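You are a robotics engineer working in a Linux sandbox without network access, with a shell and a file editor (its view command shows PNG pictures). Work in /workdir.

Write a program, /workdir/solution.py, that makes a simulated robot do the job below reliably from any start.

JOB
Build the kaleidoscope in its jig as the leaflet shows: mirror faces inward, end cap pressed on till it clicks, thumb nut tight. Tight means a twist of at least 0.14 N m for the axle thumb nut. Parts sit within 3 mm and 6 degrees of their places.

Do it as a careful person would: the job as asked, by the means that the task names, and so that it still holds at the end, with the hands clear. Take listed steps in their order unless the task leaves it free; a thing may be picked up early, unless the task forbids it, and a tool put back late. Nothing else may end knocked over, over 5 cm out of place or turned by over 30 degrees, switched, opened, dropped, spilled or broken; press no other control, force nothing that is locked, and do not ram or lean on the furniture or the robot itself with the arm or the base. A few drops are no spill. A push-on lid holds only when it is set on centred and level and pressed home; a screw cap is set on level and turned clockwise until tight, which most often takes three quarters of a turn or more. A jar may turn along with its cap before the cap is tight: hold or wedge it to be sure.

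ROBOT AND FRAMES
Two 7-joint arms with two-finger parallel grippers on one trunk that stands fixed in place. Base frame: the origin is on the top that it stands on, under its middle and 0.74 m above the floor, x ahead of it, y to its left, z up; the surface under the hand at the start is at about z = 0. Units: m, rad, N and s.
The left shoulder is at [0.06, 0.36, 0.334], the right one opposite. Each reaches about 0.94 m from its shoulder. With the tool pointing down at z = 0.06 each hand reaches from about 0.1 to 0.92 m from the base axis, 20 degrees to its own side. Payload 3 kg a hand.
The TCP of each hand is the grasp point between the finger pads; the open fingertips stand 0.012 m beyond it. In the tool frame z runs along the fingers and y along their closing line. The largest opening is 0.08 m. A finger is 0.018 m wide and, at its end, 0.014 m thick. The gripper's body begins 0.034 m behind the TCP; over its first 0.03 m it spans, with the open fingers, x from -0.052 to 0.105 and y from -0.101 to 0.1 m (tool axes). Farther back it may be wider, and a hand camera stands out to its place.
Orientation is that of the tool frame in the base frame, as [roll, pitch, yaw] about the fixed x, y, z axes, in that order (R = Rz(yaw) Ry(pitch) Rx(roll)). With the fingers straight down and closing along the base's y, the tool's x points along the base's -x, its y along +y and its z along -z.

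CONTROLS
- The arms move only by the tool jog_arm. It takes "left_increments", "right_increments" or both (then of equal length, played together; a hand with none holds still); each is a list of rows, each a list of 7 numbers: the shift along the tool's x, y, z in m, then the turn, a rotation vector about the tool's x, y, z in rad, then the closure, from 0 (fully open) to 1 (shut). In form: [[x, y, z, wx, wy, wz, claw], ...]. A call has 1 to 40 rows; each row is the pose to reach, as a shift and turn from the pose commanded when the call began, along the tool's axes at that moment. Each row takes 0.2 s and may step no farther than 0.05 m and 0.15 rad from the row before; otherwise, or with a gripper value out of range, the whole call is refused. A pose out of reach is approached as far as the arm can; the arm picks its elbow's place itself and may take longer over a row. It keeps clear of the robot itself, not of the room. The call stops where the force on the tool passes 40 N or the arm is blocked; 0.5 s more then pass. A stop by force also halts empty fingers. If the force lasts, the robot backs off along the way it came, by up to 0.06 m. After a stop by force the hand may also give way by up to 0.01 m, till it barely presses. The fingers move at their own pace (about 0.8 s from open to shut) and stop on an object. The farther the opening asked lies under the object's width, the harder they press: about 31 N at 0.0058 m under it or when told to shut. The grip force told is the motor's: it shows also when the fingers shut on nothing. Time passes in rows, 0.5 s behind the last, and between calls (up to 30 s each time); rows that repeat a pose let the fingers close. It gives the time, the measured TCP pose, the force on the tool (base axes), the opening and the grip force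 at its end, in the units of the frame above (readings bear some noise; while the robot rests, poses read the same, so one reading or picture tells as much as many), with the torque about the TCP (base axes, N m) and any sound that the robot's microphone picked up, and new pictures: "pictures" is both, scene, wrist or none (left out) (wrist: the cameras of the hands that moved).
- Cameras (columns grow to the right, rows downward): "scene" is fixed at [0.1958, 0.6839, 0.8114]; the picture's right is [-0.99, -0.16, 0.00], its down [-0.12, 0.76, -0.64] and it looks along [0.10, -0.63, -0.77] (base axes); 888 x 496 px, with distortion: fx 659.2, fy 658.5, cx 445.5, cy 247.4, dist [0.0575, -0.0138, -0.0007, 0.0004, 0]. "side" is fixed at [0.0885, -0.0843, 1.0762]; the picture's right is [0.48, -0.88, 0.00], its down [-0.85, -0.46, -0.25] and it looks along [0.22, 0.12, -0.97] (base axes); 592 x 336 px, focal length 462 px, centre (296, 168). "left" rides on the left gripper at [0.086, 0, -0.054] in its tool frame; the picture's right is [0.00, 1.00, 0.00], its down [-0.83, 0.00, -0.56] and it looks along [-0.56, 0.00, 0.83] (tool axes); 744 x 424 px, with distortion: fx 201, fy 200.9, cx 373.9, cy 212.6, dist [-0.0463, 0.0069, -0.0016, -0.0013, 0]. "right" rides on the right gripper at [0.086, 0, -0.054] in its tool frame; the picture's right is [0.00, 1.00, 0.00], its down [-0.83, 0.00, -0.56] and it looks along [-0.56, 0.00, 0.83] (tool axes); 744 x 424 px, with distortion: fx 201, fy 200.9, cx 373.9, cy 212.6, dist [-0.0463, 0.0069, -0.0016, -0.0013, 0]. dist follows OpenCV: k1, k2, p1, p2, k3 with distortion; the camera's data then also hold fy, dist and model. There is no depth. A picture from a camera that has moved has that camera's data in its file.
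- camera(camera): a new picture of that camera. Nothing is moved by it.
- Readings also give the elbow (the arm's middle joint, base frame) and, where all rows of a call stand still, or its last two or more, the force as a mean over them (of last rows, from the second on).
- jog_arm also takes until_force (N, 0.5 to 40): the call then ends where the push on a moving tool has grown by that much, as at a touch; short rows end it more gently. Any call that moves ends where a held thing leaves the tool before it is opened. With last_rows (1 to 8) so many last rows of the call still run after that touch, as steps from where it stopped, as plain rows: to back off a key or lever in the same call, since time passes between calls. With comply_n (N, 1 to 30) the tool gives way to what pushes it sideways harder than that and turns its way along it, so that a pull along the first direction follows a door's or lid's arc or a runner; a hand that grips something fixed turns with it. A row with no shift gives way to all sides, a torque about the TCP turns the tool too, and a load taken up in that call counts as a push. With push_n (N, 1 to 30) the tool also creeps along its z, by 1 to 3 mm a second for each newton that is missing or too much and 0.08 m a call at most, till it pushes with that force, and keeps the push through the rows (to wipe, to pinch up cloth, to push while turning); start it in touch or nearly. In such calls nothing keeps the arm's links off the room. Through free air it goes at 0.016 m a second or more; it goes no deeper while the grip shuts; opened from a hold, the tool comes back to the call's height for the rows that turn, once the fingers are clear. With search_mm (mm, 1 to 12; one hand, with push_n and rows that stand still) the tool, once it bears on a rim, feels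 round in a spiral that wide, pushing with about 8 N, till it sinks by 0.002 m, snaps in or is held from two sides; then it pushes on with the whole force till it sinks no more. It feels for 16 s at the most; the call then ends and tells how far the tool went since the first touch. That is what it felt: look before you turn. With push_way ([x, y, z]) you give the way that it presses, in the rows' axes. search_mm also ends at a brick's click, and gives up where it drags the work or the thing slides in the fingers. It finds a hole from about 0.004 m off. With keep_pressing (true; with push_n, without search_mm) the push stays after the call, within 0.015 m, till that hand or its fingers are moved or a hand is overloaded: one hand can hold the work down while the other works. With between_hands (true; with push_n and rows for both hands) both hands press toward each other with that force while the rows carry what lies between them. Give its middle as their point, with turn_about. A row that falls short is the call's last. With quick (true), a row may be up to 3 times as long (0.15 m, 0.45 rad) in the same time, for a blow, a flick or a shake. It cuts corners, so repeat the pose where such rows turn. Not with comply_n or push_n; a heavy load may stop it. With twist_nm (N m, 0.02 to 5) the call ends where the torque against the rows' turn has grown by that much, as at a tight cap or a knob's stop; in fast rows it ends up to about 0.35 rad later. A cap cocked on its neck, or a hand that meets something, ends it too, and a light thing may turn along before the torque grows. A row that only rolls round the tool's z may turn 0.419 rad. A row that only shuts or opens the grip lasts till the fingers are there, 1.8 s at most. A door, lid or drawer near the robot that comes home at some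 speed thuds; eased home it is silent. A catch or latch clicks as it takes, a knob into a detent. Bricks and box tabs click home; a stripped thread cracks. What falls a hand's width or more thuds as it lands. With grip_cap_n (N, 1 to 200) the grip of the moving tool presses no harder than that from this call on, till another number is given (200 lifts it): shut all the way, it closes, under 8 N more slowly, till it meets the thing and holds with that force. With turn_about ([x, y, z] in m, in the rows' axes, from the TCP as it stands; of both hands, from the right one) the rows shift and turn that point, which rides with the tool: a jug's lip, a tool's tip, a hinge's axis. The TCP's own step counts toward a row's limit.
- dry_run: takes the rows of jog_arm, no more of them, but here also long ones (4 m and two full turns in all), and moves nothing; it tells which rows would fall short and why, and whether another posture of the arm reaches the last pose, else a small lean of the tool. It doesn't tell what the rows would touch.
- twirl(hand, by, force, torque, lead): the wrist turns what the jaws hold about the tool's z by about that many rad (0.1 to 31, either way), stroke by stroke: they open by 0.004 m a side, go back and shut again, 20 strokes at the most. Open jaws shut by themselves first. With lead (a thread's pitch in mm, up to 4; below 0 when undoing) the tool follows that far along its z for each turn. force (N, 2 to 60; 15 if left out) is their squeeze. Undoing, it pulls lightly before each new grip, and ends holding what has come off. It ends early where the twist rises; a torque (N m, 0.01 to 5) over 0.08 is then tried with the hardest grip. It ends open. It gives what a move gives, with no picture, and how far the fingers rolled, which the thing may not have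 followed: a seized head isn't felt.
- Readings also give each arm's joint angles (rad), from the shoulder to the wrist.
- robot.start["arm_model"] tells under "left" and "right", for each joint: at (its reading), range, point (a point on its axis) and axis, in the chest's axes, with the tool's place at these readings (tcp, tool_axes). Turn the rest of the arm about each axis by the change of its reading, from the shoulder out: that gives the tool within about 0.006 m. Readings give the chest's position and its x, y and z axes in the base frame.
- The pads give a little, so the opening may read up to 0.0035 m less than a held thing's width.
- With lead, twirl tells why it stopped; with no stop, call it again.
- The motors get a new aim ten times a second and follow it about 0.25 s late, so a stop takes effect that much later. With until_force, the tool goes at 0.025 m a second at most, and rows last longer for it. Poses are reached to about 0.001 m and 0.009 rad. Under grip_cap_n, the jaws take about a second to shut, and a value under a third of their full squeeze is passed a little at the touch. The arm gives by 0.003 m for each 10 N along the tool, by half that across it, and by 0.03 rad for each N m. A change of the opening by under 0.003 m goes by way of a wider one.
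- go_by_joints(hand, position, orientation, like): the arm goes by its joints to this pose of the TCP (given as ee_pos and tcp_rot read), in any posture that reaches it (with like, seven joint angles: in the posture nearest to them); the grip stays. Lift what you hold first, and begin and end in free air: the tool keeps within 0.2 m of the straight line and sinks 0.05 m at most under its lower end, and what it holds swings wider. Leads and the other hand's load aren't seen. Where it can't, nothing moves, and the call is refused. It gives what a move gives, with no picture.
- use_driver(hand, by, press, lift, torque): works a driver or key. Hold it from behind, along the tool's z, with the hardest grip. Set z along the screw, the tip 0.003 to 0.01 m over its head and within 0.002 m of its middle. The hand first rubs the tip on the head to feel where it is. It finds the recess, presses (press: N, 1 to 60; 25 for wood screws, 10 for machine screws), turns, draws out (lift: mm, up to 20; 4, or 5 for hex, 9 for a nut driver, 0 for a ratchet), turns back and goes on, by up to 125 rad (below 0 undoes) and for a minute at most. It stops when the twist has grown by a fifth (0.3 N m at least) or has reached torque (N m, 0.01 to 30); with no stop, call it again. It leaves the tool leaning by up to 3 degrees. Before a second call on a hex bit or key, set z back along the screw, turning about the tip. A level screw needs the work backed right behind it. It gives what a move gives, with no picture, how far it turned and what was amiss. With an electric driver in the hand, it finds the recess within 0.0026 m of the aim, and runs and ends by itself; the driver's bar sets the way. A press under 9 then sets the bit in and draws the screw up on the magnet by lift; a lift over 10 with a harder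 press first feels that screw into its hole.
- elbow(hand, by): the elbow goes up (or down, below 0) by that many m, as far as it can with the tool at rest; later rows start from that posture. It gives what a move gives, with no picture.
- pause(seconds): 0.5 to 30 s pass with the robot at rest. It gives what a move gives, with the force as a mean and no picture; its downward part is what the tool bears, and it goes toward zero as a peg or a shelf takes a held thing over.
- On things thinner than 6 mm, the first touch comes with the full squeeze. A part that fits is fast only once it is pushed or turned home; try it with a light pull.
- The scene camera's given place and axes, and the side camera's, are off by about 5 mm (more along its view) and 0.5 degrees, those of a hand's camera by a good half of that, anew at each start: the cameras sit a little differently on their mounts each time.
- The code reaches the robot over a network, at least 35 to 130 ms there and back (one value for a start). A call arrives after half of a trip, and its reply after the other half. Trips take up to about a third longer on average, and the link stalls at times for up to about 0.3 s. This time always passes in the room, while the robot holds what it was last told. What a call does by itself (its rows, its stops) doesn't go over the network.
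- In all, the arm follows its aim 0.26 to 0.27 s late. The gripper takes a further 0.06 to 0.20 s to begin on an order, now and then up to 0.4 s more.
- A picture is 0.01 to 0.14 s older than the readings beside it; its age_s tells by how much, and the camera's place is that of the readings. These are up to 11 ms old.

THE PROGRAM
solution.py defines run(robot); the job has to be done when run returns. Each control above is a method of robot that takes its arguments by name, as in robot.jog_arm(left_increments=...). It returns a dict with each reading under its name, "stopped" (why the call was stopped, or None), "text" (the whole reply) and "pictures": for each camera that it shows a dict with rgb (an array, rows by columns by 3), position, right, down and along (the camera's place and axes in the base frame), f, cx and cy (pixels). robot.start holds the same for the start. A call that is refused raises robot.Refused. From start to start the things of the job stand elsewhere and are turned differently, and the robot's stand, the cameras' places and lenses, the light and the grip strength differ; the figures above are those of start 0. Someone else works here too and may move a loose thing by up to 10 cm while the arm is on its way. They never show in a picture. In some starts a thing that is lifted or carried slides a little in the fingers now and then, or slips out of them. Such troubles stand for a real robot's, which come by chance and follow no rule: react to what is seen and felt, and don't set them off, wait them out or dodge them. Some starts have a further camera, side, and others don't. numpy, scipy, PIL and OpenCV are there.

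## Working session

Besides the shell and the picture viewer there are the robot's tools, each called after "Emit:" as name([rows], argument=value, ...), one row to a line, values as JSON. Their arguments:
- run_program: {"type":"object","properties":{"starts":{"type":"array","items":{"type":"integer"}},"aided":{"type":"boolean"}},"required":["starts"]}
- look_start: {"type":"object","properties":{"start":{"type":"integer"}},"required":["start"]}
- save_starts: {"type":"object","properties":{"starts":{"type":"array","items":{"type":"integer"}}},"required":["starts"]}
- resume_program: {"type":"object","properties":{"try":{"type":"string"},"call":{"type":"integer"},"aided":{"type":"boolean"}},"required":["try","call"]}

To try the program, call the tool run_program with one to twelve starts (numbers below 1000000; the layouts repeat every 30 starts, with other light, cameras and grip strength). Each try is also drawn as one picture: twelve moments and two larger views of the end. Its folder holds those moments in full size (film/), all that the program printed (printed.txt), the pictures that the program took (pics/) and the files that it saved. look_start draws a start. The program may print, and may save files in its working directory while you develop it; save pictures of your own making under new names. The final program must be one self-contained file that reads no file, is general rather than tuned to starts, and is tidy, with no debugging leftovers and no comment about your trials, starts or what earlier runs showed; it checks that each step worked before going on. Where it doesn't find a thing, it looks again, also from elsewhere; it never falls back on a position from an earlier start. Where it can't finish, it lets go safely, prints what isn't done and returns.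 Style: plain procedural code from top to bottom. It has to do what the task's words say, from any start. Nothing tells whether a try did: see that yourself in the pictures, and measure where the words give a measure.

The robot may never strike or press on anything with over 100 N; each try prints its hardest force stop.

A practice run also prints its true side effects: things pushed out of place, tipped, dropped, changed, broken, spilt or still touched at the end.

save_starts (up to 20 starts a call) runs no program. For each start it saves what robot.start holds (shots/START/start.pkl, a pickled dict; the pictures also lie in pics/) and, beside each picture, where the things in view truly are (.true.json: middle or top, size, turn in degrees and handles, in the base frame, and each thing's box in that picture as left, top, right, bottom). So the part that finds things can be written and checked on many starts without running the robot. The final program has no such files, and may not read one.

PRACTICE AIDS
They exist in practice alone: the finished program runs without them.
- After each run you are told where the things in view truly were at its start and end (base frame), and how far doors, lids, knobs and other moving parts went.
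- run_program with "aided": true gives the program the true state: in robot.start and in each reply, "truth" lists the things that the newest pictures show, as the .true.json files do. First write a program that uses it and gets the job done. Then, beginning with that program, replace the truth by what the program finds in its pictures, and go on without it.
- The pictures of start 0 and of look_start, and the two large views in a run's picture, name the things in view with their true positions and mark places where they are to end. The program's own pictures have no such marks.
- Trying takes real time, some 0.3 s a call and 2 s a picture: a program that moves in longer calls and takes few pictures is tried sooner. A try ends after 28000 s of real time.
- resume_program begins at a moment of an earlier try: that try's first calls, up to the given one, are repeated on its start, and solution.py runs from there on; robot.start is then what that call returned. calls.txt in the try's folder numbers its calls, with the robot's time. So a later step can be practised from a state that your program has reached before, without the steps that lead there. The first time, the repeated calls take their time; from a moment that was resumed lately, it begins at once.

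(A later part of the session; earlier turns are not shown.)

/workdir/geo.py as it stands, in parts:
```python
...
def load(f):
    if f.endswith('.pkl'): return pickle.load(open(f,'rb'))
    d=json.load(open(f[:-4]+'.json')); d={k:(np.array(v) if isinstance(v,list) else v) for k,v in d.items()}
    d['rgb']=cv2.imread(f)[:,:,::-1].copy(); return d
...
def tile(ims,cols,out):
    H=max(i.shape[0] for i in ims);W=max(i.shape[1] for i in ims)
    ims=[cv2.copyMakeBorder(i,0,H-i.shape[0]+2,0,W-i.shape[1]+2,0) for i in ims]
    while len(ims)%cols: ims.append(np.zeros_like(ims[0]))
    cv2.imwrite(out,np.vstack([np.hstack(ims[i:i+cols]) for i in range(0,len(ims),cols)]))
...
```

```bash
cd /workdir && cat dv.py lay.py geo.py ba0.py build.sh; cat solution.py
```

```text
import sys,pickle,time
sys.path.insert(0,'/workdir')
from lib import *
np.set_printoptions(precision=4,suppress=True,linewidth=200)
N=[0]
def snap():
    r=S.robot.camera(camera='right'); pic=dict(r['pictures']['right']); N[0]+=1
    pic['reply']={k:v for k,v in S.reply.items() if k not in('pictures','arm_model')}; pic['truth']=r.get('truth'); S.truth=r.get('truth')
    pickle.dump(pic,open('p%03d.pkl'%N[0],'wb'))
def tr(w):
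    for t in S.truth:
        if w in t['name']: print('   truth',t['name'],t['centre'],t['yaw'],t['tilt'],t['foot_top_z'])
def rep(tag,g=None):
    r=S.reply; g=S.aim if g is None else g
    print(tag,'t',r['t'],(S.tool[:3,3]*1000).round(1),'e',((S.tool[:3,3]-g[:3,3])*1000).round(1),(rotvec(S.tool[:3,:3]@g[:3,:3].T)*1000).round(),'F',r['right_ft_force'],'w',S.width,S.q,(r['stopped'] or '')[:100],r.get('heard',''))
def boot(robot,closure):
    S.robot=robot; read_arm_model(pickle.load(open('/workdir/shots/0/start.pkl','rb'))); note(robot.start); S.aim=S.tool; S.closure=closure; S.held=None
def G(zlo,a,lean):
    sn=np.sin(np.radians(lean)); return pose((0,0,0),rot('z',a))@pose(np.array((-7*sn,0,zlo+9*abs(sn)))*MM,rot('y',lean)@DOWN)@pose((0,0,-.012))
def pick(kind,part,zlo,leans,op):
    set_opening(op)
    W=np.array([part@G(zlo,a,l) for l in leans for a in range(0,360,10)]); E=W@pose((0,0,-.06))
    g=np.minimum(hand_gap(W,op),hand_gap(E,op)); W,E=W[g>0],E[g>0]
    t=time.time(); i=go_to_best(W,E,np.zeros(len(W))); rep('entry'); print(time.time()-t,arm_gap(S.q[None])); snap()
    jog(W[i]@pose((0,0,-.025))); rep('near'); snap()
    settle(W[i]@pose((0,0,-.012))); rep('settle')
    jog(W[i],step=.005,until_force=3); rep('at',W[i]); snap()
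    set_opening(0); rep('shut'); snap(); tr(kind)
    S.held=thing(kind,None); S.grip=inverse(S.tool)@part
    jog(E[i]); rep('lift'); snap(); tr(kind[:3])
CAM=np.array([.086,0,-.054])
def camposes(eyes,yaws,leans):
    out=[]
    for e in eyes:
        for a in yaws:
            for l in leans:
                R=rot('z',a)@rot('y',l)@DOWN; out.append(pose(np.array(e)-R@CAM,R))
    return np.array(out)
def visit(W,cost=None,margin=.015):
    cost=np.zeros(len(W)) if cost is None else np.array(cost,float)
    ok=hand_gap(W,S.width)>margin
    if not ok.any(): print('none'); return False
    try: go_to_best(W[ok],W[ok],cost[ok])
    except Setback as e: print('setback',e); return False
    rep('visit'); snap(); return True
import json,glob,pickle
from lib import *
def layout(s):
    th={}
    for f in glob.glob(f'/workdir/shots/{s%30}/pics/*.true.json')+glob.glob(f'/workdir/shots/{s%30+30}/pics/*.true.json'):
        for t in json.load(open(f))['things']: th[(t['name'],tuple(np.round(t['centre'],2)))]=t
    m=sorted([t['centre'] for t in th.values() if 'mirror' in t['name']],key=lambda c:c[1]); B=np.array([m[0][0]+.021,m[0][1]-.13,0])
    out={}
    for kind,word,h in (('cap','cap',.012),('red wheel','red',.007),('spacer','spacer',.005),('green wheel','green',.007),('nut','nut',.007)):
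        l=[t for t in th.values() if word in t['name']]
        if not l: continue
        t=l[0]; c=np.array(t['centre']); R=rot('z',t['yaw']+90)
        if kind=='cap': c=c+R@[.0083,0,0]
        if 5<t['tilt']<45:
            d=np.abs(c-B)[:2]-BOARD_HALF; k=d.argmax(); o=np.zeros(3); o[k]=np.sign((c-B)[k]); R=spin(np.cross(UP,o)*np.radians(t['tilt']))
        if t['tilt']>45: R=R@rot('y',90)
        out[kind]=pose(c,R)@pose((0,0,-h))
    return B,out
def setup(s):
    B,parts=layout(s)
    S.board=thing('board',pose(B)); S.things={'barrel':thing('barrel',pose(B)),'jig':thing('jig',pose(B))}; S.held=None
    for k,f in parts.items(): S.things[k]=thing(k,f)
    return B,parts
import numpy as np, cv2, pickle, json, glob
from scipy.spatial.transform import Rotation as Rot
from scipy.optimize import least_squares
def load(f):
    if f.endswith('.pkl'): return pickle.load(open(f,'rb'))
    d=json.load(open(f[:-4]+'.json')); d={k:(np.array(v) if isinstance(v,list) else v) for k,v in d.items()}
    d['rgb']=cv2.imread(f)[:,:,::-1].copy(); return d
def frame(pic,cal=None):
    R=np.array([pic['right'],pic['down'],pic['along']]).T
    u,_,vt=np.linalg.svd(R); R=u@vt; p=np.array(pic['position'],float)
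    if cal is not None:
        p=p+R@cal[:3]; R=R@Rot.from_rotvec(cal[3:6]).as_matrix()
    return p,R
def proj(pic,P,cal=None):
    p,R=frame(pic,cal); q=(np.asarray(P,float)-p)@R
    x=q[...,0]/q[...,2]; y=q[...,1]/q[...,2]
    k1,k2,p1,p2,k3=pic.get('dist',np.zeros(5))
    r=x*x+y*y; k=1+r*(k1+r*(k2+r*k3))
    xd=x*k+2*p1*x*y+p2*(r+2*x*x); yd=y*k+p1*(r+2*y*y)+2*p2*x*y
    return np.stack([pic['f']*xd+pic['cx'],pic.get('fy',pic['f'])*yd+pic['cy']],-1)
def ray(pic,uv,cal=None):
    p,R=frame(pic,cal)
    K=np.array([[pic['f'],0,pic['cx']],[0,pic.get('fy',pic['f']),pic['cy']],[0,0,1]])
    n=cv2.undistortPointsIter(np.array(uv,float).reshape(-1,1,2),K,np.array(pic.get('dist',np.zeros(5)),float),None,None,(3,50,1e-9)).reshape(-1,2)
    d=np.c_[n,np.ones(len(n))]@R.T
    return p,d/np.linalg.norm(d,axis=1,keepdims=True)
def plane(pic,o,ex,ey,w,h,res,cal=None,grid=0.005,gain=1.0):
    a=np.arange(-w/2,w/2,res)+res/2; b=np.arange(-h/2,h/2,res)+res/2
    A,B=np.meshgrid(a,b); P=np.array(o)+A[...,None]*np.array(ex)-B[...,None]*np.array(ey)
    uv=proj(pic,P,cal).astype(np.float32)
    im=cv2.remap(pic['rgb'][:,:,::-1].copy(),uv[...,0],uv[...,1],cv2.INTER_CUBIC)
    im=np.clip(255*(im/255.*gain)**0.85,0,255).astype(np.uint8)
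    if grid:
        for i in range(-40,41):
            for j in range(-40,41):
                x=(i*grid+w/2)/res-.5;y=(j*grid+h/2)/res-.5
                if 0<=x<im.shape[1] and 0<=y<im.shape[0]: cv2.circle(im,(int(round(x)),int(round(y))),2 if (i==0 or j==0) else 1,(255,255,255) if (i%2 or j%2) else (0,0,255),-1)
    return im
def tile(ims,cols,out):
    H=max(i.shape[0] for i in ims);W=max(i.shape[1] for i in ims)
    ims=[cv2.copyMakeBorder(i,0,H-i.shape[0]+2,0,W-i.shape[1]+2,0) for i in ims]
    while len(ims)%cols: ims.append(np.zeros_like(ims[0]))
    cv2.imwrite(out,np.vstack([np.hstack(ims[i:i+cols]) for i in range(0,len(ims),cols)]))
def prep(pic):
    if 'lin' not in pic: pic['lin']=pic['rgb'].astype(np.float32)
    return pic['lin']
def find_edges(pic,P,T,reach,cal=None,W=None):
    """returns uv, normal, strength; W: optional colour weights (signed along +normal)"""
    im=prep(pic)
    a=proj(pic,P,cal); t=proj(pic,P+1e-4*T,cal)-a; t/=np.linalg.norm(t,axis=1,keepdims=True)+1e-12
    n=np.c_[t[:,1],-t[:,0]]
    s=np.arange(-reach-1,reach+1.01,0.25)
    acc=0
    for k in (-1,0,1):
        q=(a[:,None]+s[None,:,None]*n[:,None]+k*t[:,None]).astype(np.float32)
        acc=acc+cv2.remap(im,q[...,0],q[...,1],cv2.INTER_CUBIC,borderMode=cv2.BORDER_REPLICATE)/3
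    g=(acc[:,6:]-acc[:,:-6])/1.5; s=s[3:-3]
    sc=np.linalg.norm(g,axis=2) if W is None else g@np.array(W)
    i=np.clip(sc.argmax(1),1,len(s)-2); r=np.arange(len(i))
    y0,y1,y2=sc[r,i-1],sc[r,i],sc[r,i+1]
    off=s[i]+0.25*np.clip(0.5*(y0-y2)/np.minimum(y0-2*y1+y2,-1e-6),-1,1)
    p,R=frame(pic,cal); z=(P-p)@R
    ok=(y1>=y0)&(y1>=y2)&(a[:,0]>4)&(a[:,0]<739)&(a[:,1]>4)&(a[:,1]<345)&(z[:,2]>0.3*np.hypot(z[:,0],z[:,1]))
    return a+off[:,None]*n,n,y1*ok
def seg(a,b,n,m=0.08):
    a=np.array(a,float);b=np.array(b,float); u=np.linspace(m,1-m,n)[:,None]
    return a+(b-a)*u,np.tile((b-a)/np.linalg.norm(b-a),(n,1))
def draw(pic,Ps,cal=None,sc=3,crop=None,pts=None):
    im=cv2.resize(pic['rgb'][:,:,::-1],None,fx=sc,fy=sc,interpolation=cv2.INTER_CUBIC)
    im=np.clip(255*(im/255.*1.3)**0.85,0,255).astype(np.uint8)
    for u in proj(pic,Ps,cal):
        if np.all(np.abs(u)<2000): cv2.circle(im,tuple(np.round((u+.5)*sc-.5).astype(int)),1,(0,0,255),-1)
    if pts is not None:
        for u in pts: cv2.circle(im,tuple(np.round((u+.5)*sc-.5).astype(int)),1,(0,255,0),-1)
    if crop is not None:
        c=proj(pic,np.array(crop[0]),cal); r=crop[1]
        im=cv2.getRectSubPix(im,(int(2*r*sc),int(2*r*sc)),(float(int(c[0]*sc)),float(int(c[1]*sc))))
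    return im
from geo import *
fs=['runs/008_start0/p%03d.pkl'%i for i in range(1,15)]+['runs/005_start0/p%03d.pkl'%i for i in (4,5,6)]
pics=[load(f) for f in fs]
names='cx cy cz rx ry rz bx by byaw bw bl kx ky kyaw kr kz jr jz ax ay ar'.split()
x0=dict(cx=0,cy=0,cz=0,rx=0,ry=0,rz=0,bx=.32,by=.07,byaw=0,bw=.165,bl=.36,kx=.32,ky=.07,kyaw=0,kr=.0162,kz=.121,jr=.0295,jz=.042,ax=.343,ay=.07,ar=.0025)
x=np.array([x0[n] for n in names],float)
def tri(c,r,z,yaw=0): return [np.array([c[0]+2*r*np.cos(a+yaw),c[1]+2*r*np.sin(a+yaw),z]) for a in np.radians([-60,60,180])]
def model(x,pic):
    d=dict(zip(names,x)); out=[]
    c=np.array(pic['position'])
    Rb=Rot.from_euler('z',d['byaw']).as_matrix()
    B=[np.array([d['bx'],d['by'],0.012])+Rb@[sx*d['bw'],sy*d['bl'],0] for sx,sy in ((1,-1),(1,1),(-1,1),(-1,-1))]
    for i in range(4): out.append(('board',)+seg(B[i],B[(i+1)%4],40,0.02))
    K=tri((d['kx'],d['ky']),d['kr'],d['kz'],d['kyaw']); J=tri((d['bx'],d['by']),d['jr'],d['jz'],d['byaw'])
    for i in range(3):
        n=np.array([np.cos(i*2.094),np.sin(i*2.094),0])
        if (c-[.32,.07,0])@n<0.014: out.append(('rim',)+seg(K[i],K[(i+1)%3],25))
        if (c-[.32,.07,0])@n<0.027 and c[2]>0.2: out.append(('jig',)+seg(J[i],J[(i+1)%3],25))
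    v=np.array([0.343,0.07,0])-c; v[2]=0; L=np.linalg.norm(v); v/=L; s=np.array([-v[1],v[0],0])
    if L>0.03:
      for sg in (1,-1):
        o=np.array([d['ax'],d['ay'],0])+sg*s*d['ar']
        out.append(('axle',)+seg(o+[0,0,0.158],o+[0,0,0.188],12))
    return out
for it,reach in enumerate([9,6,4,2.5,2,1.5,1.5]):
    obs=[]
    for p in pics:
        o=[]
        for k,P,T in model(x,p):
            uv,n,w=find_edges(p,P,T,reach if k=='board' else min(reach,3) ,x[:6]); o.append((uv,n,(w>10)*(1 if (k=='board' or it>1) else 0.01)))
        obs.append(o)
    def res(x,split=False):
        r=[];ks=[]
        for p,o in zip(pics,obs):
            for (k,P,T),(uv,n,w) in zip(model(x,p),o):
                r.append((((proj(p,P,x[:6])-uv)*n).sum(1))[w>0]*w[w>0]); ks+= [k]*(w>0).sum()
        if split: return np.concatenate(r),np.array(ks)
        return np.concatenate(r+[(x-[x0[n] for n in names])*30])
    s=least_squares(res,x,loss='cauchy',f_scale=max(0.3,reach/6),x_scale=0.001); x=s.x
    r,ks=res(x,True)
    print(reach,{k:(round(float(np.median(abs(r[ks==k]))),2),int((ks==k).sum())) for k in set(ks.tolist())})
print({n:round(float(v)*1000,2) for n,v in zip(names,x)})
np.save('cal0R.npy',x[:6])
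tile([draw(p,np.vstack([m[1] for m in model(x,p)]),x[:6],sc=3,crop=([.33,.07,.13],95)) for p in [pics[i] for i in (0,1,2,3,4,5,7,12,13)]],3,'v/a.png')
#!/bin/bash
cat /workdir/src/[a-z]_*.py > /workdir/lib.py
import sys
sys.path.insert(0,'/workdir')
from dv import *
import lay,os,re
def run(robot):
    S.robot=robot; read_arm_model(robot.start); note(robot.start); S.aim=S.tool; S.closure=0.; S.held=None
    s=int(re.search(r'start(\d+)',os.getcwd()).group(1))
    t=time.time()
    r=robot.go_by_joints(hand='left',position=[.25,.68,.42],orientation=[np.pi,0,np.pi],like=[1.,-.35,0,2.25,0,1.25,1.]); print(r['left_joint angles'],r['left_elbow'],r['stopped'])
    S.board=thing('board',pose((.32,.07,0))); S.things={}
    visit(camposes([(.35,-.05,.47)],[0],[34]))
    B,parts=lay.setup(s)
    for k in range(3):
        S.things['m%d'%k]=thing('mirror',pose(B+(-.021,.13+.065*k,.138))); S.things['h%d'%k]=thing('holder',pose(B+(-.021,.13+.065*k,0)))
    visit(camposes([B+(0,-.22,.34)],[60,90,30,0],[34]),[0,.3,.3,.6])
    visit(camposes([B+(.06,-.16,.36)],[180,160,140],[20]),[0,.3,.6])
    visit(camposes([B+(.02,.15,.37)],[200,220,180],[30]),[0,.3,.6])
    for a in (180,90,0):
        visit(np.array([pose(B+(0,0,.24),rot('z',a)@DOWN)]))
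    for a in (40,140):
        visit(np.array([pose(B+(0,0,.12),rot('z',a))@pose((.06,0,.06),rot('y',34)@DOWN)]),margin=.008)
    for k in (0,2):
        visit(np.array([pose(B+(-.021,.13+.065*k,.138),rot('y',20)@rot('z',180)@DOWN)@pose((0,0,-.04))]),margin=.005)
    Z={'cap':(18.7,26),'red wheel':(6,15.5),'green wheel':(6,15.5),'spacer':(1.5,14),'nut':(1.5,25)}
    for kind,f in parts.items():
        zlo,dia=Z[kind]; set_opening(dia*MM+.02)
        c=[(a,l) for l in (0,20,-20,30,38,45) for a in range(0,360,20)]
        W=np.array([f@G(zlo,a,l) for a,l in c]); cost=np.array([abs(l)/20 for a,l in c]); E=W@pose((0,0,-.07)); W=W@pose((0,0,-.025))
        ok=np.minimum(hand_gap(W,S.width),hand_gap(E,S.width))>.003
        try:
            i=go_to_best(W[ok],E[ok],cost[ok]); print(kind,np.array(c)[ok][i],N[0]+1); snap(); jog(W[ok][i],until_force=5); snap(); jog(E[ok][i])
        except Exception as e: print(kind,'failed',e)
    print('real',time.time()-t)
```

```bash
cd /workdir && ls runs | tail -20; ls runs/029_start0 runs/029_start0/pics | head -70; cat runs/029_start0/printed.txt | cut -c1-220; python -c "
import pickle
p=pickle.load(open('runs/029_start0/p002.pkl','rb'))
print(p.keys()); 
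for t in p['truth']: print(t)
print(p['reply'].keys())
"
```

```text
021_start0
022_start0
023_start0
024_start0
025_start0
026_start0
027_start0
028_start0
029_start0
029_start1
029_start11
029_start14
029_start15
029_start2
029_start20
029_start26
029_start3
029_start5
029_start6
029_start9
runs/029_start0:
calls.txt
film
film.png
p001.pkl
p002.pkl
p003.pkl
p004.pkl
p005.pkl
p006.pkl
p007.pkl
p008.pkl
p009.pkl
p010.pkl
p011.pkl
p012.pkl
p013.pkl
p014.pkl
p015.pkl
p016.pkl
p017.pkl
p018.pkl
p019.pkl
p020.pkl
p021.pkl
pics
printed.txt
solution.py

runs/029_start0/pics:
000_left.json
000_left.png
000_right.json
000_right.png
000_scene.json
000_scene.png
000_side.json
000_side.png
004_right.json
004_right.png
008_right.json
008_right.png
013_right.json
013_right.png
016_right.json
016_right.png
020_right.json
020_right.png
025_right.json
025_right.png
029_right.json
029_right.png
034_right.json
034_right.png
038_right.json
038_right.png
044_right.json
044_right.png
047_right.json
047_right.png
055_right.json
055_right.png
057_right.json
057_right.png
067_right.json
067_right.png
069_right.json
069_right.png
075_right.json
075_right.png
[0.463, -1.319, -0.866, 2.318, -0.878, 1.866, -0.161] [-0.1709, 0.5463, 0.4673] None
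visit t 4.8 [391.2 -49.9 377.1] e [ 0.1  0.1 -0. ] [-3.  2. -2.] F [0.0, -0.9, 0.8] w 0.0804 [ 0.457 -0.012  0.141  1.948  0.325  1.709  0.562]  
visit t 8.0 [ 340.9 -114.6  247. ] e [ 0.3 -0.2 -0.1] [-3.  2. -0.] F [-0.1, 1.3, 0.0] w 0.0804 [ 0.55  -0.054  0.243  2.332 -0.134  1.443 -0.204]  
visit t 13.7 [317.4 -90.1 279.5] e [-0.3 -0.1 -0.3] [ 0.  2. -2.] F [-1.1, 0.3, 0.0] w 0.0804 [ 0.461 -0.644  0.471  2.857  0.017  0.648 -2.274]  
visit t 17.2 [295.  203.7 280.5] e [-0.4 -0.1  0.3] [ 0. -0.  2.] F [-0.4, 0.2, -0.1] w 0.0804 [ 1.089  0.131  0.148  2.14  -0.728  0.653 -1.719]  
visit t 20.2 [320.   70.2 240. ] e [0.  0.2 0. ] [-1. -5. -0.] F [-0.1, -0.2, 0.3] w 0.0804 [ 0.918 -0.012  0.11   2.342 -0.003  0.81  -2.112]  
visit t 25.2 [320.   70.3 239.8] e [ 0.   0.3 -0.2] [-0. -2. -1.] F [0.6, 0.8, -0.3] w 0.0804 [ 0.881 -0.01   0.145  2.34   0.     0.813 -0.543]  
visit t 30.1 [319.9  70.2 239.7] e [-0.1  0.2 -0.3] [-4. -3.  4.] F [0.1, 0.2, -0.5] w 0.0804 [ 0.848 -0.01   0.18   2.339 -0.003  0.813  1.028]  
visit t 34.3 [365.7 108.2 180.1] e [-0.3 -0.4  0.1] [ 1. -3. -1.] F [0.6, -0.1, 0.4] w 0.0804 [0.798 0.564 0.175 1.642 0.058 1.515 0.255]  
visit t 37.5 [274.1 108.3 179.8] e [ 0.1 -0.3 -0.2] [-1.  3.  0.] F [0.6, 0.4, 0.7] w 0.0804 [ 0.806  0.304  0.518  2.131 -0.742  1.173 -0.668]  
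visit t 43.5 [313.3 199.6 175.5] e [ 0.6 -0.4 -0.1] [-1. -2. -1.] F [-0.8, 0.3, -0.7] w 0.0804 [ 0.864  0.482  0.23   1.817  0.232  1.035 -2.199]  
visit t 46.6 [312.3 329.5 175.1] e [-0.4 -0.5 -0.5] [1. 4. 1.] F [0.2, -0.1, -0.1] w 0.0804 [ 1.016  0.869  0.197  1.164  0.18   1.267 -2.054]  
cap [140   0] 12
red wheel [160   0] 14
spacer [40  0] 16
green wheel [ 0 30] 18
nut [140   0] 20
real 161.13179898262024
dict_keys(['position', 'right', 'down', 'along', 'f', 'cx', 'cy', 'fy', 'dist', 'model', 'age_s', 'rgb', 'reply', 'truth'])
{'name': 'mirror strip', 'centre': [0.299, 0.2, 0.077], 'size': [0.032, 0.002, 0.122], 'yaw': -90.0, 'tilt': 1, 'foot_top_z': [0.016, 0.138]}
{'name': 'mirror strip', 'centre': [0.299, 0.265, 0.077], 'size': [0.032, 0.002, 0.122], 'yaw': -90.0, 'tilt': 1, 'foot_top_z': [0.016, 0.138]}
{'name': 'mirror strip', 'centre': [0.299, 0.33, 0.077], 'size': [0.032, 0.002, 0.122], 'yaw': -90.0, 'tilt': 1, 'foot_top_z': [0.016, 0.138]}
{'name': 'red colour wheel', 'centre': [0.404, -0.181, 0.019], 'size': [0.076, 0.076, 0.014], 'yaw': -122.0, 'tilt': 0, 'foot_top_z': [0.012, 0.026]}
{'name': 'green colour wheel', 'centre': [0.243, -0.295, 0.018], 'size': [0.076, 0.076, 0.014], 'yaw': 57.0, 'tilt': 17, 'foot_top_z': [-0.004, 0.04]}
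{'name': 'black spacer', 'centre': [0.408, 0.086, 0.017], 'size': [0.014, 0.014, 0.01], 'yaw': 41.0, 'tilt': 0, 'foot_top_z': [0.012, 0.022]}
{'name': 'brass end cap', 'centre': [0.352, 0.173, 0.024], 'size': [0.058, 0.05, 0.024], 'yaw': -109.0, 'tilt': 0, 'foot_top_z': [0.012, 0.036]}
{'name': 'axle thumb nut', 'centre': [0.245, 0.033, 0.019], 'size': [0.025, 0.025, 0.014], 'yaw': 123.0, 'tilt': 0, 'foot_top_z': [0.012, 0.026]}
{'name': 'kaleidoscope barrel', 'centre': [0.317, 0.07, 0.106], 'size': [0.058, 0.061, 0.189], 'yaw': -90.0, 'tilt': 0, 'foot_top_z': [0.012, 0.201]}
{'name': 'kaleidoscope work board', 'centre': [0.32, 0.07, 0.021], 'size': [0.72, 0.33, 0.042], 'yaw': -90.0, 'tilt': 0, 'foot_top_z': [0.0, 0.042]}
{'name': 'kaleidoscope leaflet', 'centre': [0.622, 0.023, 0.133], 'size': [0.42, 0.193, 0.265], 'yaw': -88.0, 'tilt': 0, 'foot_top_z': [0.0, 0.265]}
{'name': 'label', 'centre': [0.249, 0.8, 0.075], 'size': [0.1, 0.091, 0.0], 'yaw': -90.0, 'tilt': 0, 'foot_top_z': [0.074, 0.076]}
{'name': 'label feeder', 'centre': [0.286, 0.8, 0.038], 'size': [0.12, 0.118, 0.075], 'yaw': -90.0, 'tilt': 0, 'foot_top_z': [0.0, 0.075]}
dict_keys(['stopped', 'text', 't', 'left_ee_pos', 'left_tcp_rot', 'left_ft_force', 'left_moment', 'left_grip_width', 'left_finger_force', 'left_joint angles', 'left_elbow', 'right_ee_pos', 'right_tcp_rot', 'right_ft_force', 'right_moment', 'right_grip_width', 'right_finger_force', 'right_joint angles', 'right_elbow', 'chest position', 'chest axes', 'truth'])
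```

View /workdir/start0/pics/000_scene.png

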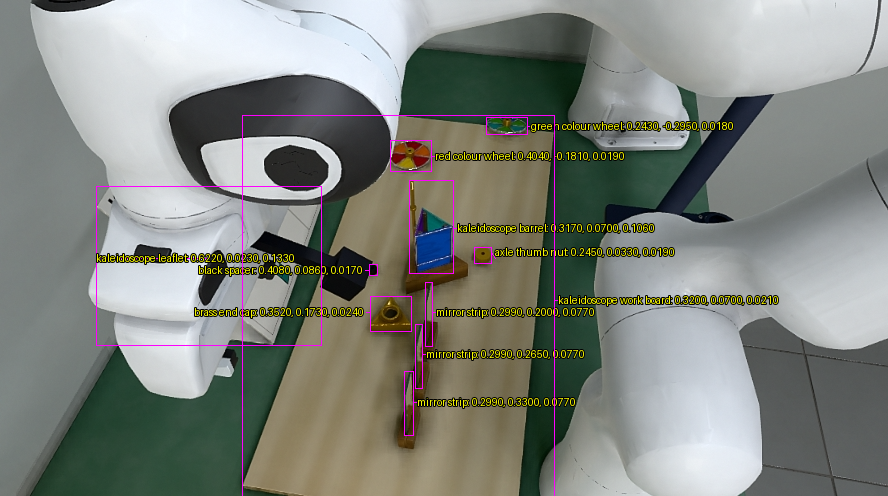

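```bash
cd /workdir && cat > m1.py <<'E'
import sys
from geo import *
def mont(fs,out,cols=2,sc=1):
    ims=[]
    for f in fs:
        try: p=load(f)
        except Exception: continue
        im=p['rgb'][:,:,::-1].copy()
        if sc!=1: im=cv2.resize(im,None,fx=sc,fy=sc,interpolation=cv2.INTER_AREA if sc<1 else cv2.INTER_CUBIC)
        cv2.putText(im,f[5:],(4,14),0,.45,(0,255,255),1); ims.append(im)
    tile(ims,cols,out)
if __name__=='__main__':
    mont(sys.argv[3:],'v/a.png',int(sys.argv[1]),float(sys.argv[2]))
E
python m1.py 2 1 runs/029_start0/p00{1,2,3,4,5,6}.pkl
```

```text
(no output)
```

View /workdir/v/a.png

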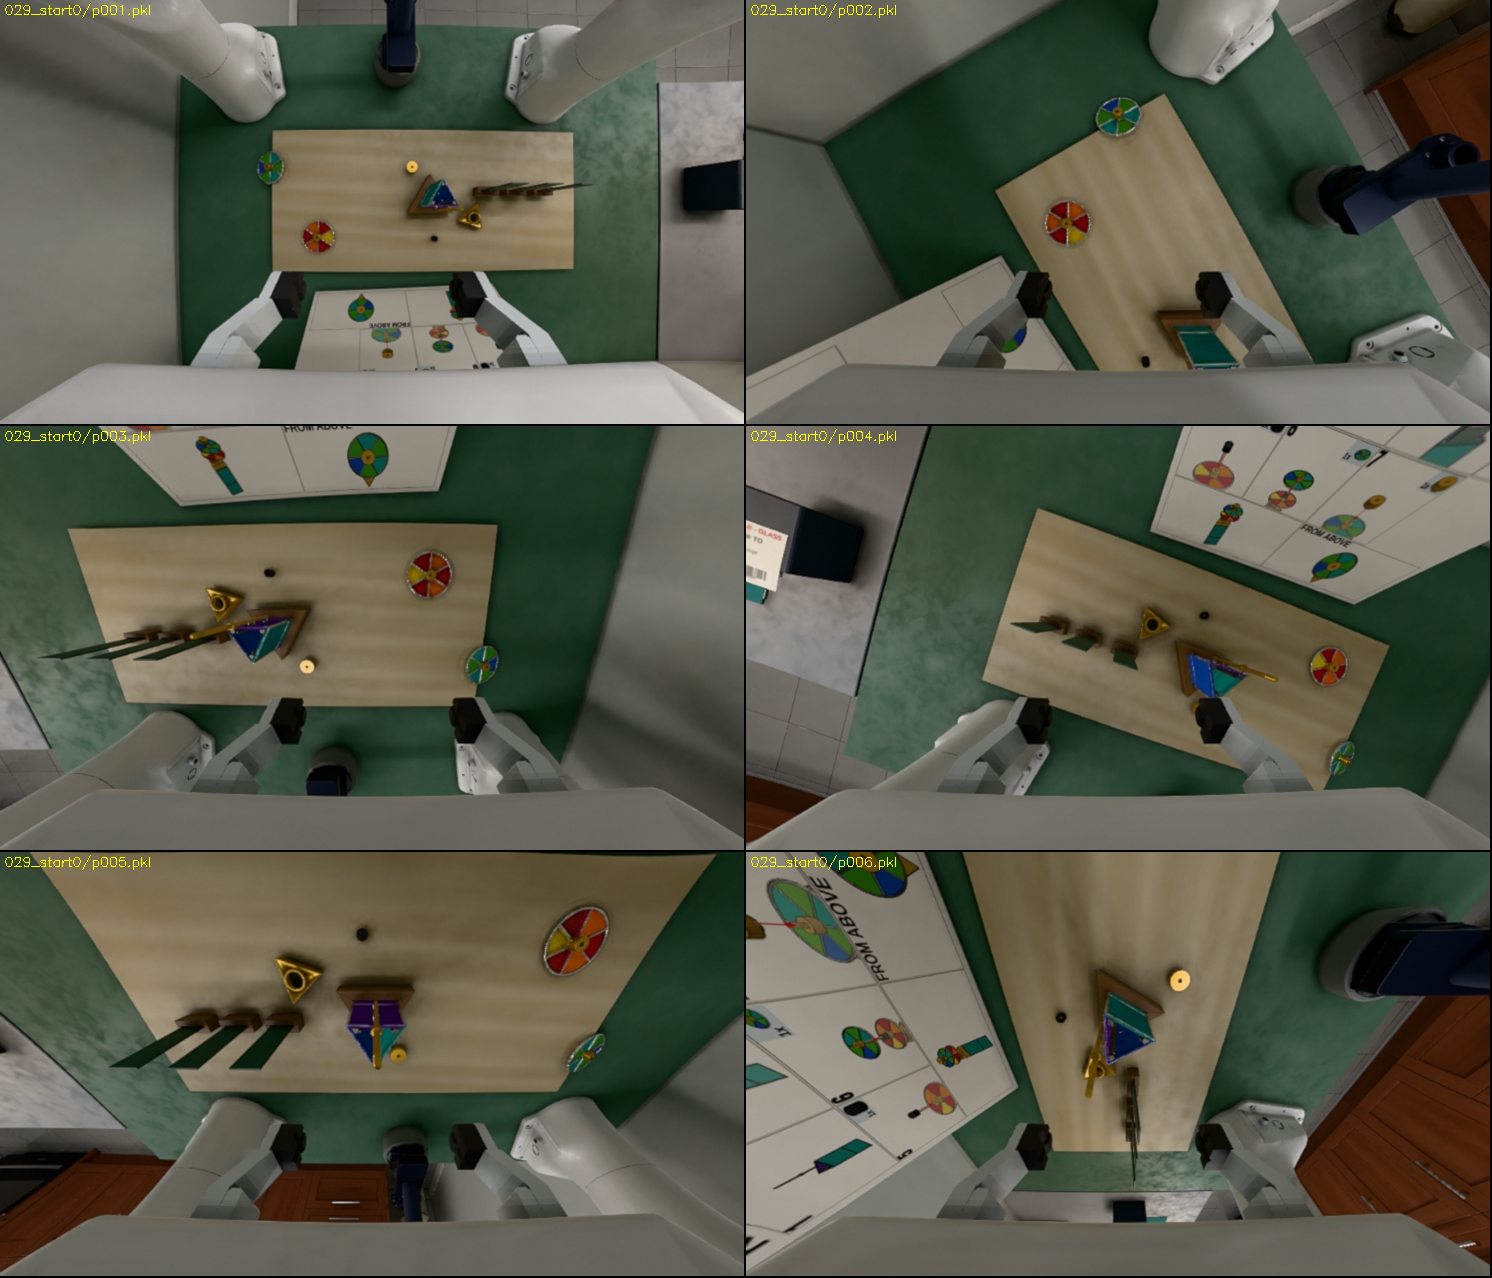

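```bash
cd /workdir && cat > m2.py <<'E'
import sys
from geo import *
ims=[]
for f in sys.argv[2:]:
    try: p=load(f)
    except Exception: continue
    im=p['rgb'][100:380,250:500,::-1].copy()
    im=cv2.resize(im,None,fx=1.5,fy=1.5,interpolation=cv2.INTER_CUBIC)
    cv2.putText(im,f[5:],(4,14),0,.45,(0,255,255),1); ims.append(im)
tile(ims,int(sys.argv[1]),'v/a.png')
E
python m2.py 5 runs/029_start0/p0{08,09,10,11,12,13,14,15,16,17,18,19,20,21}.pkl
```

```text
(no output)
```

View /workdir/v/a.png

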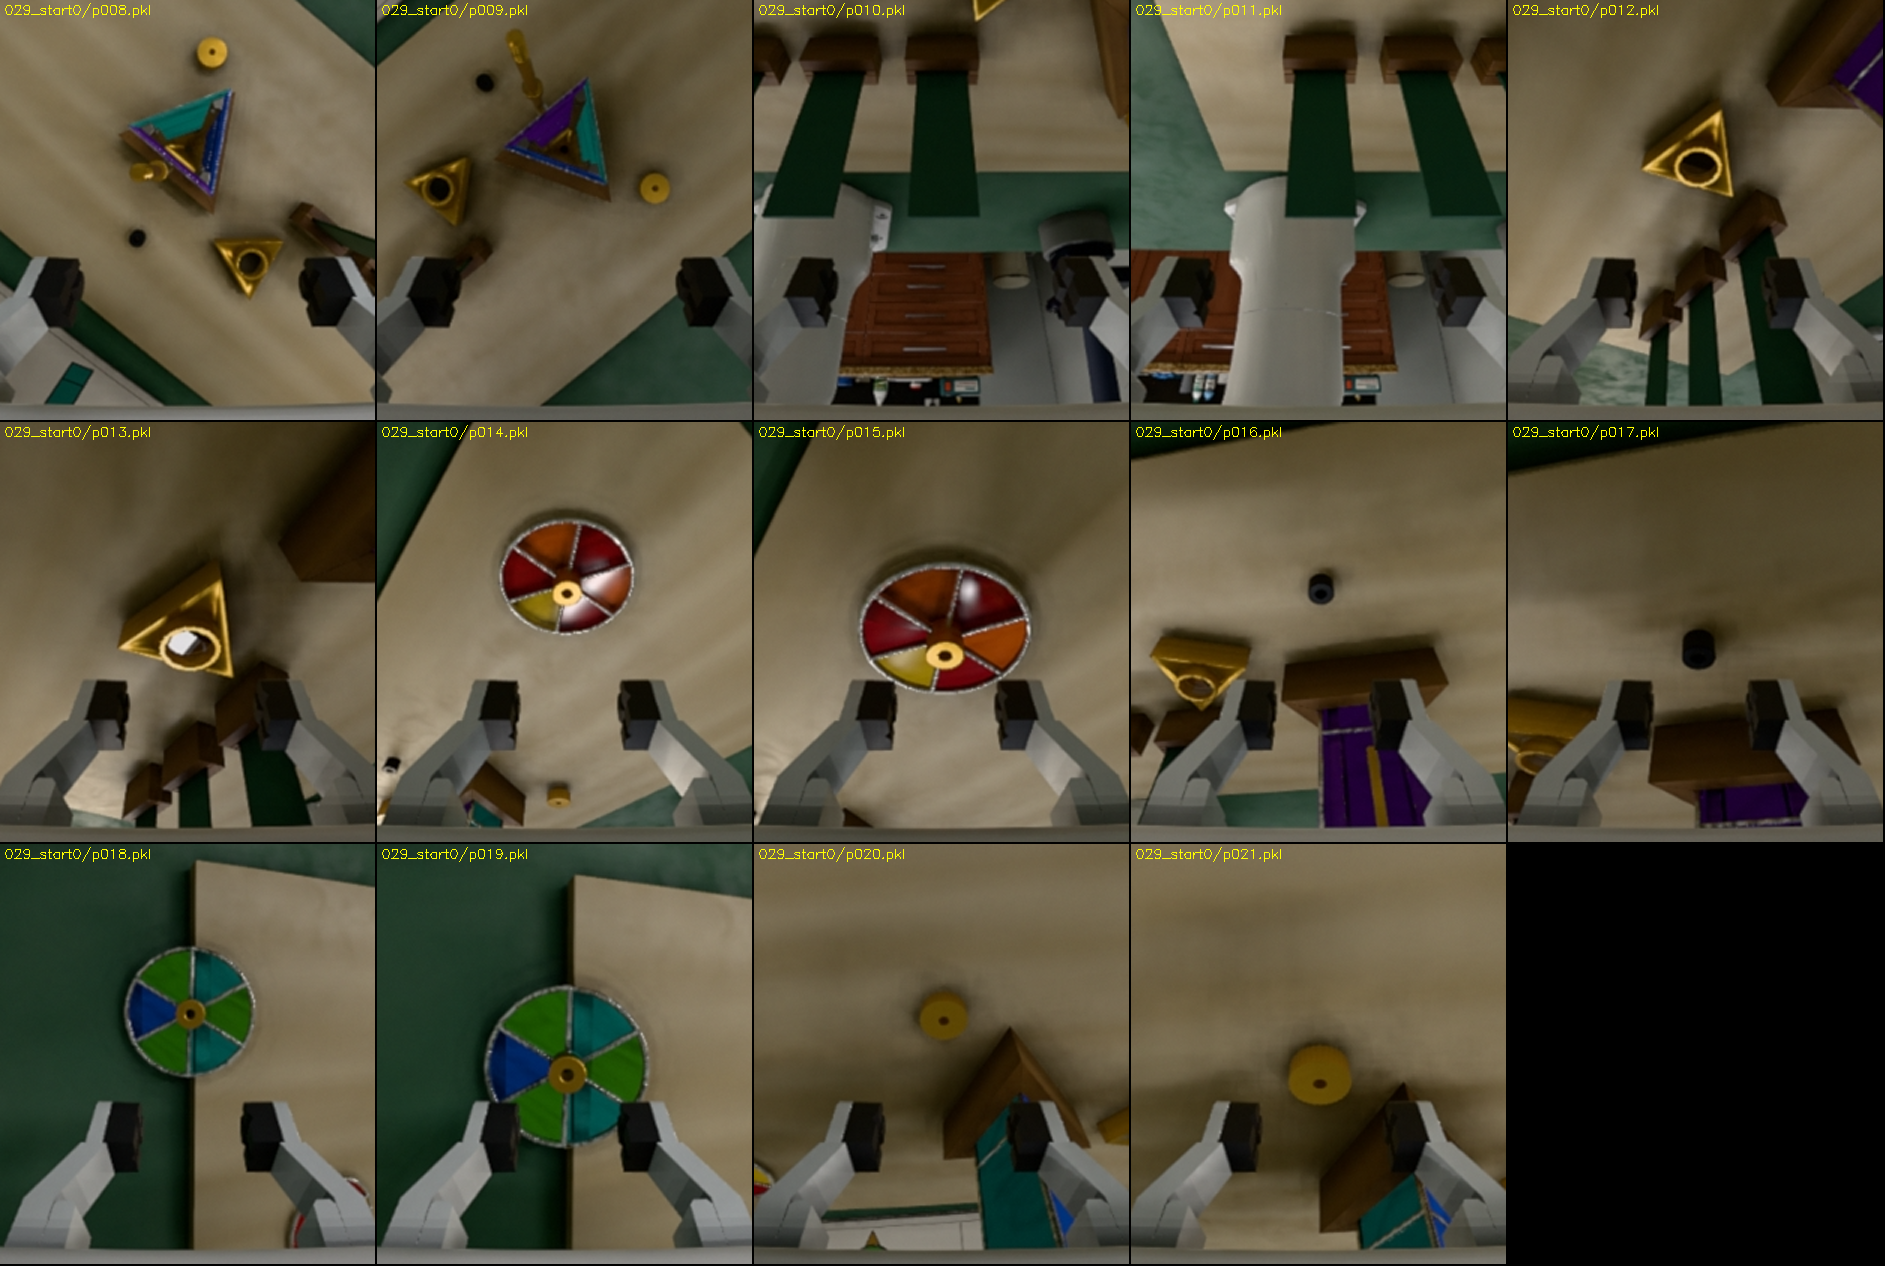

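```bash
cd /workdir && cat > m3.py <<'E'
import sys
from geo import *
ims=[]
for f in sys.argv[1:]:
    try: p=load(f)
    except Exception: continue
    im=p['rgb'][40:320,150:650,::-1].copy()
    cv2.putText(im,f[5:],(4,14),0,.45,(0,255,255),1); ims.append(im)
tile(ims,3,'v/a.png')
E
python m3.py runs/029_start{0,1,2,3,5,6,9,11,14,15,20,26}/p001.pkl
```

```text
(no output)
```

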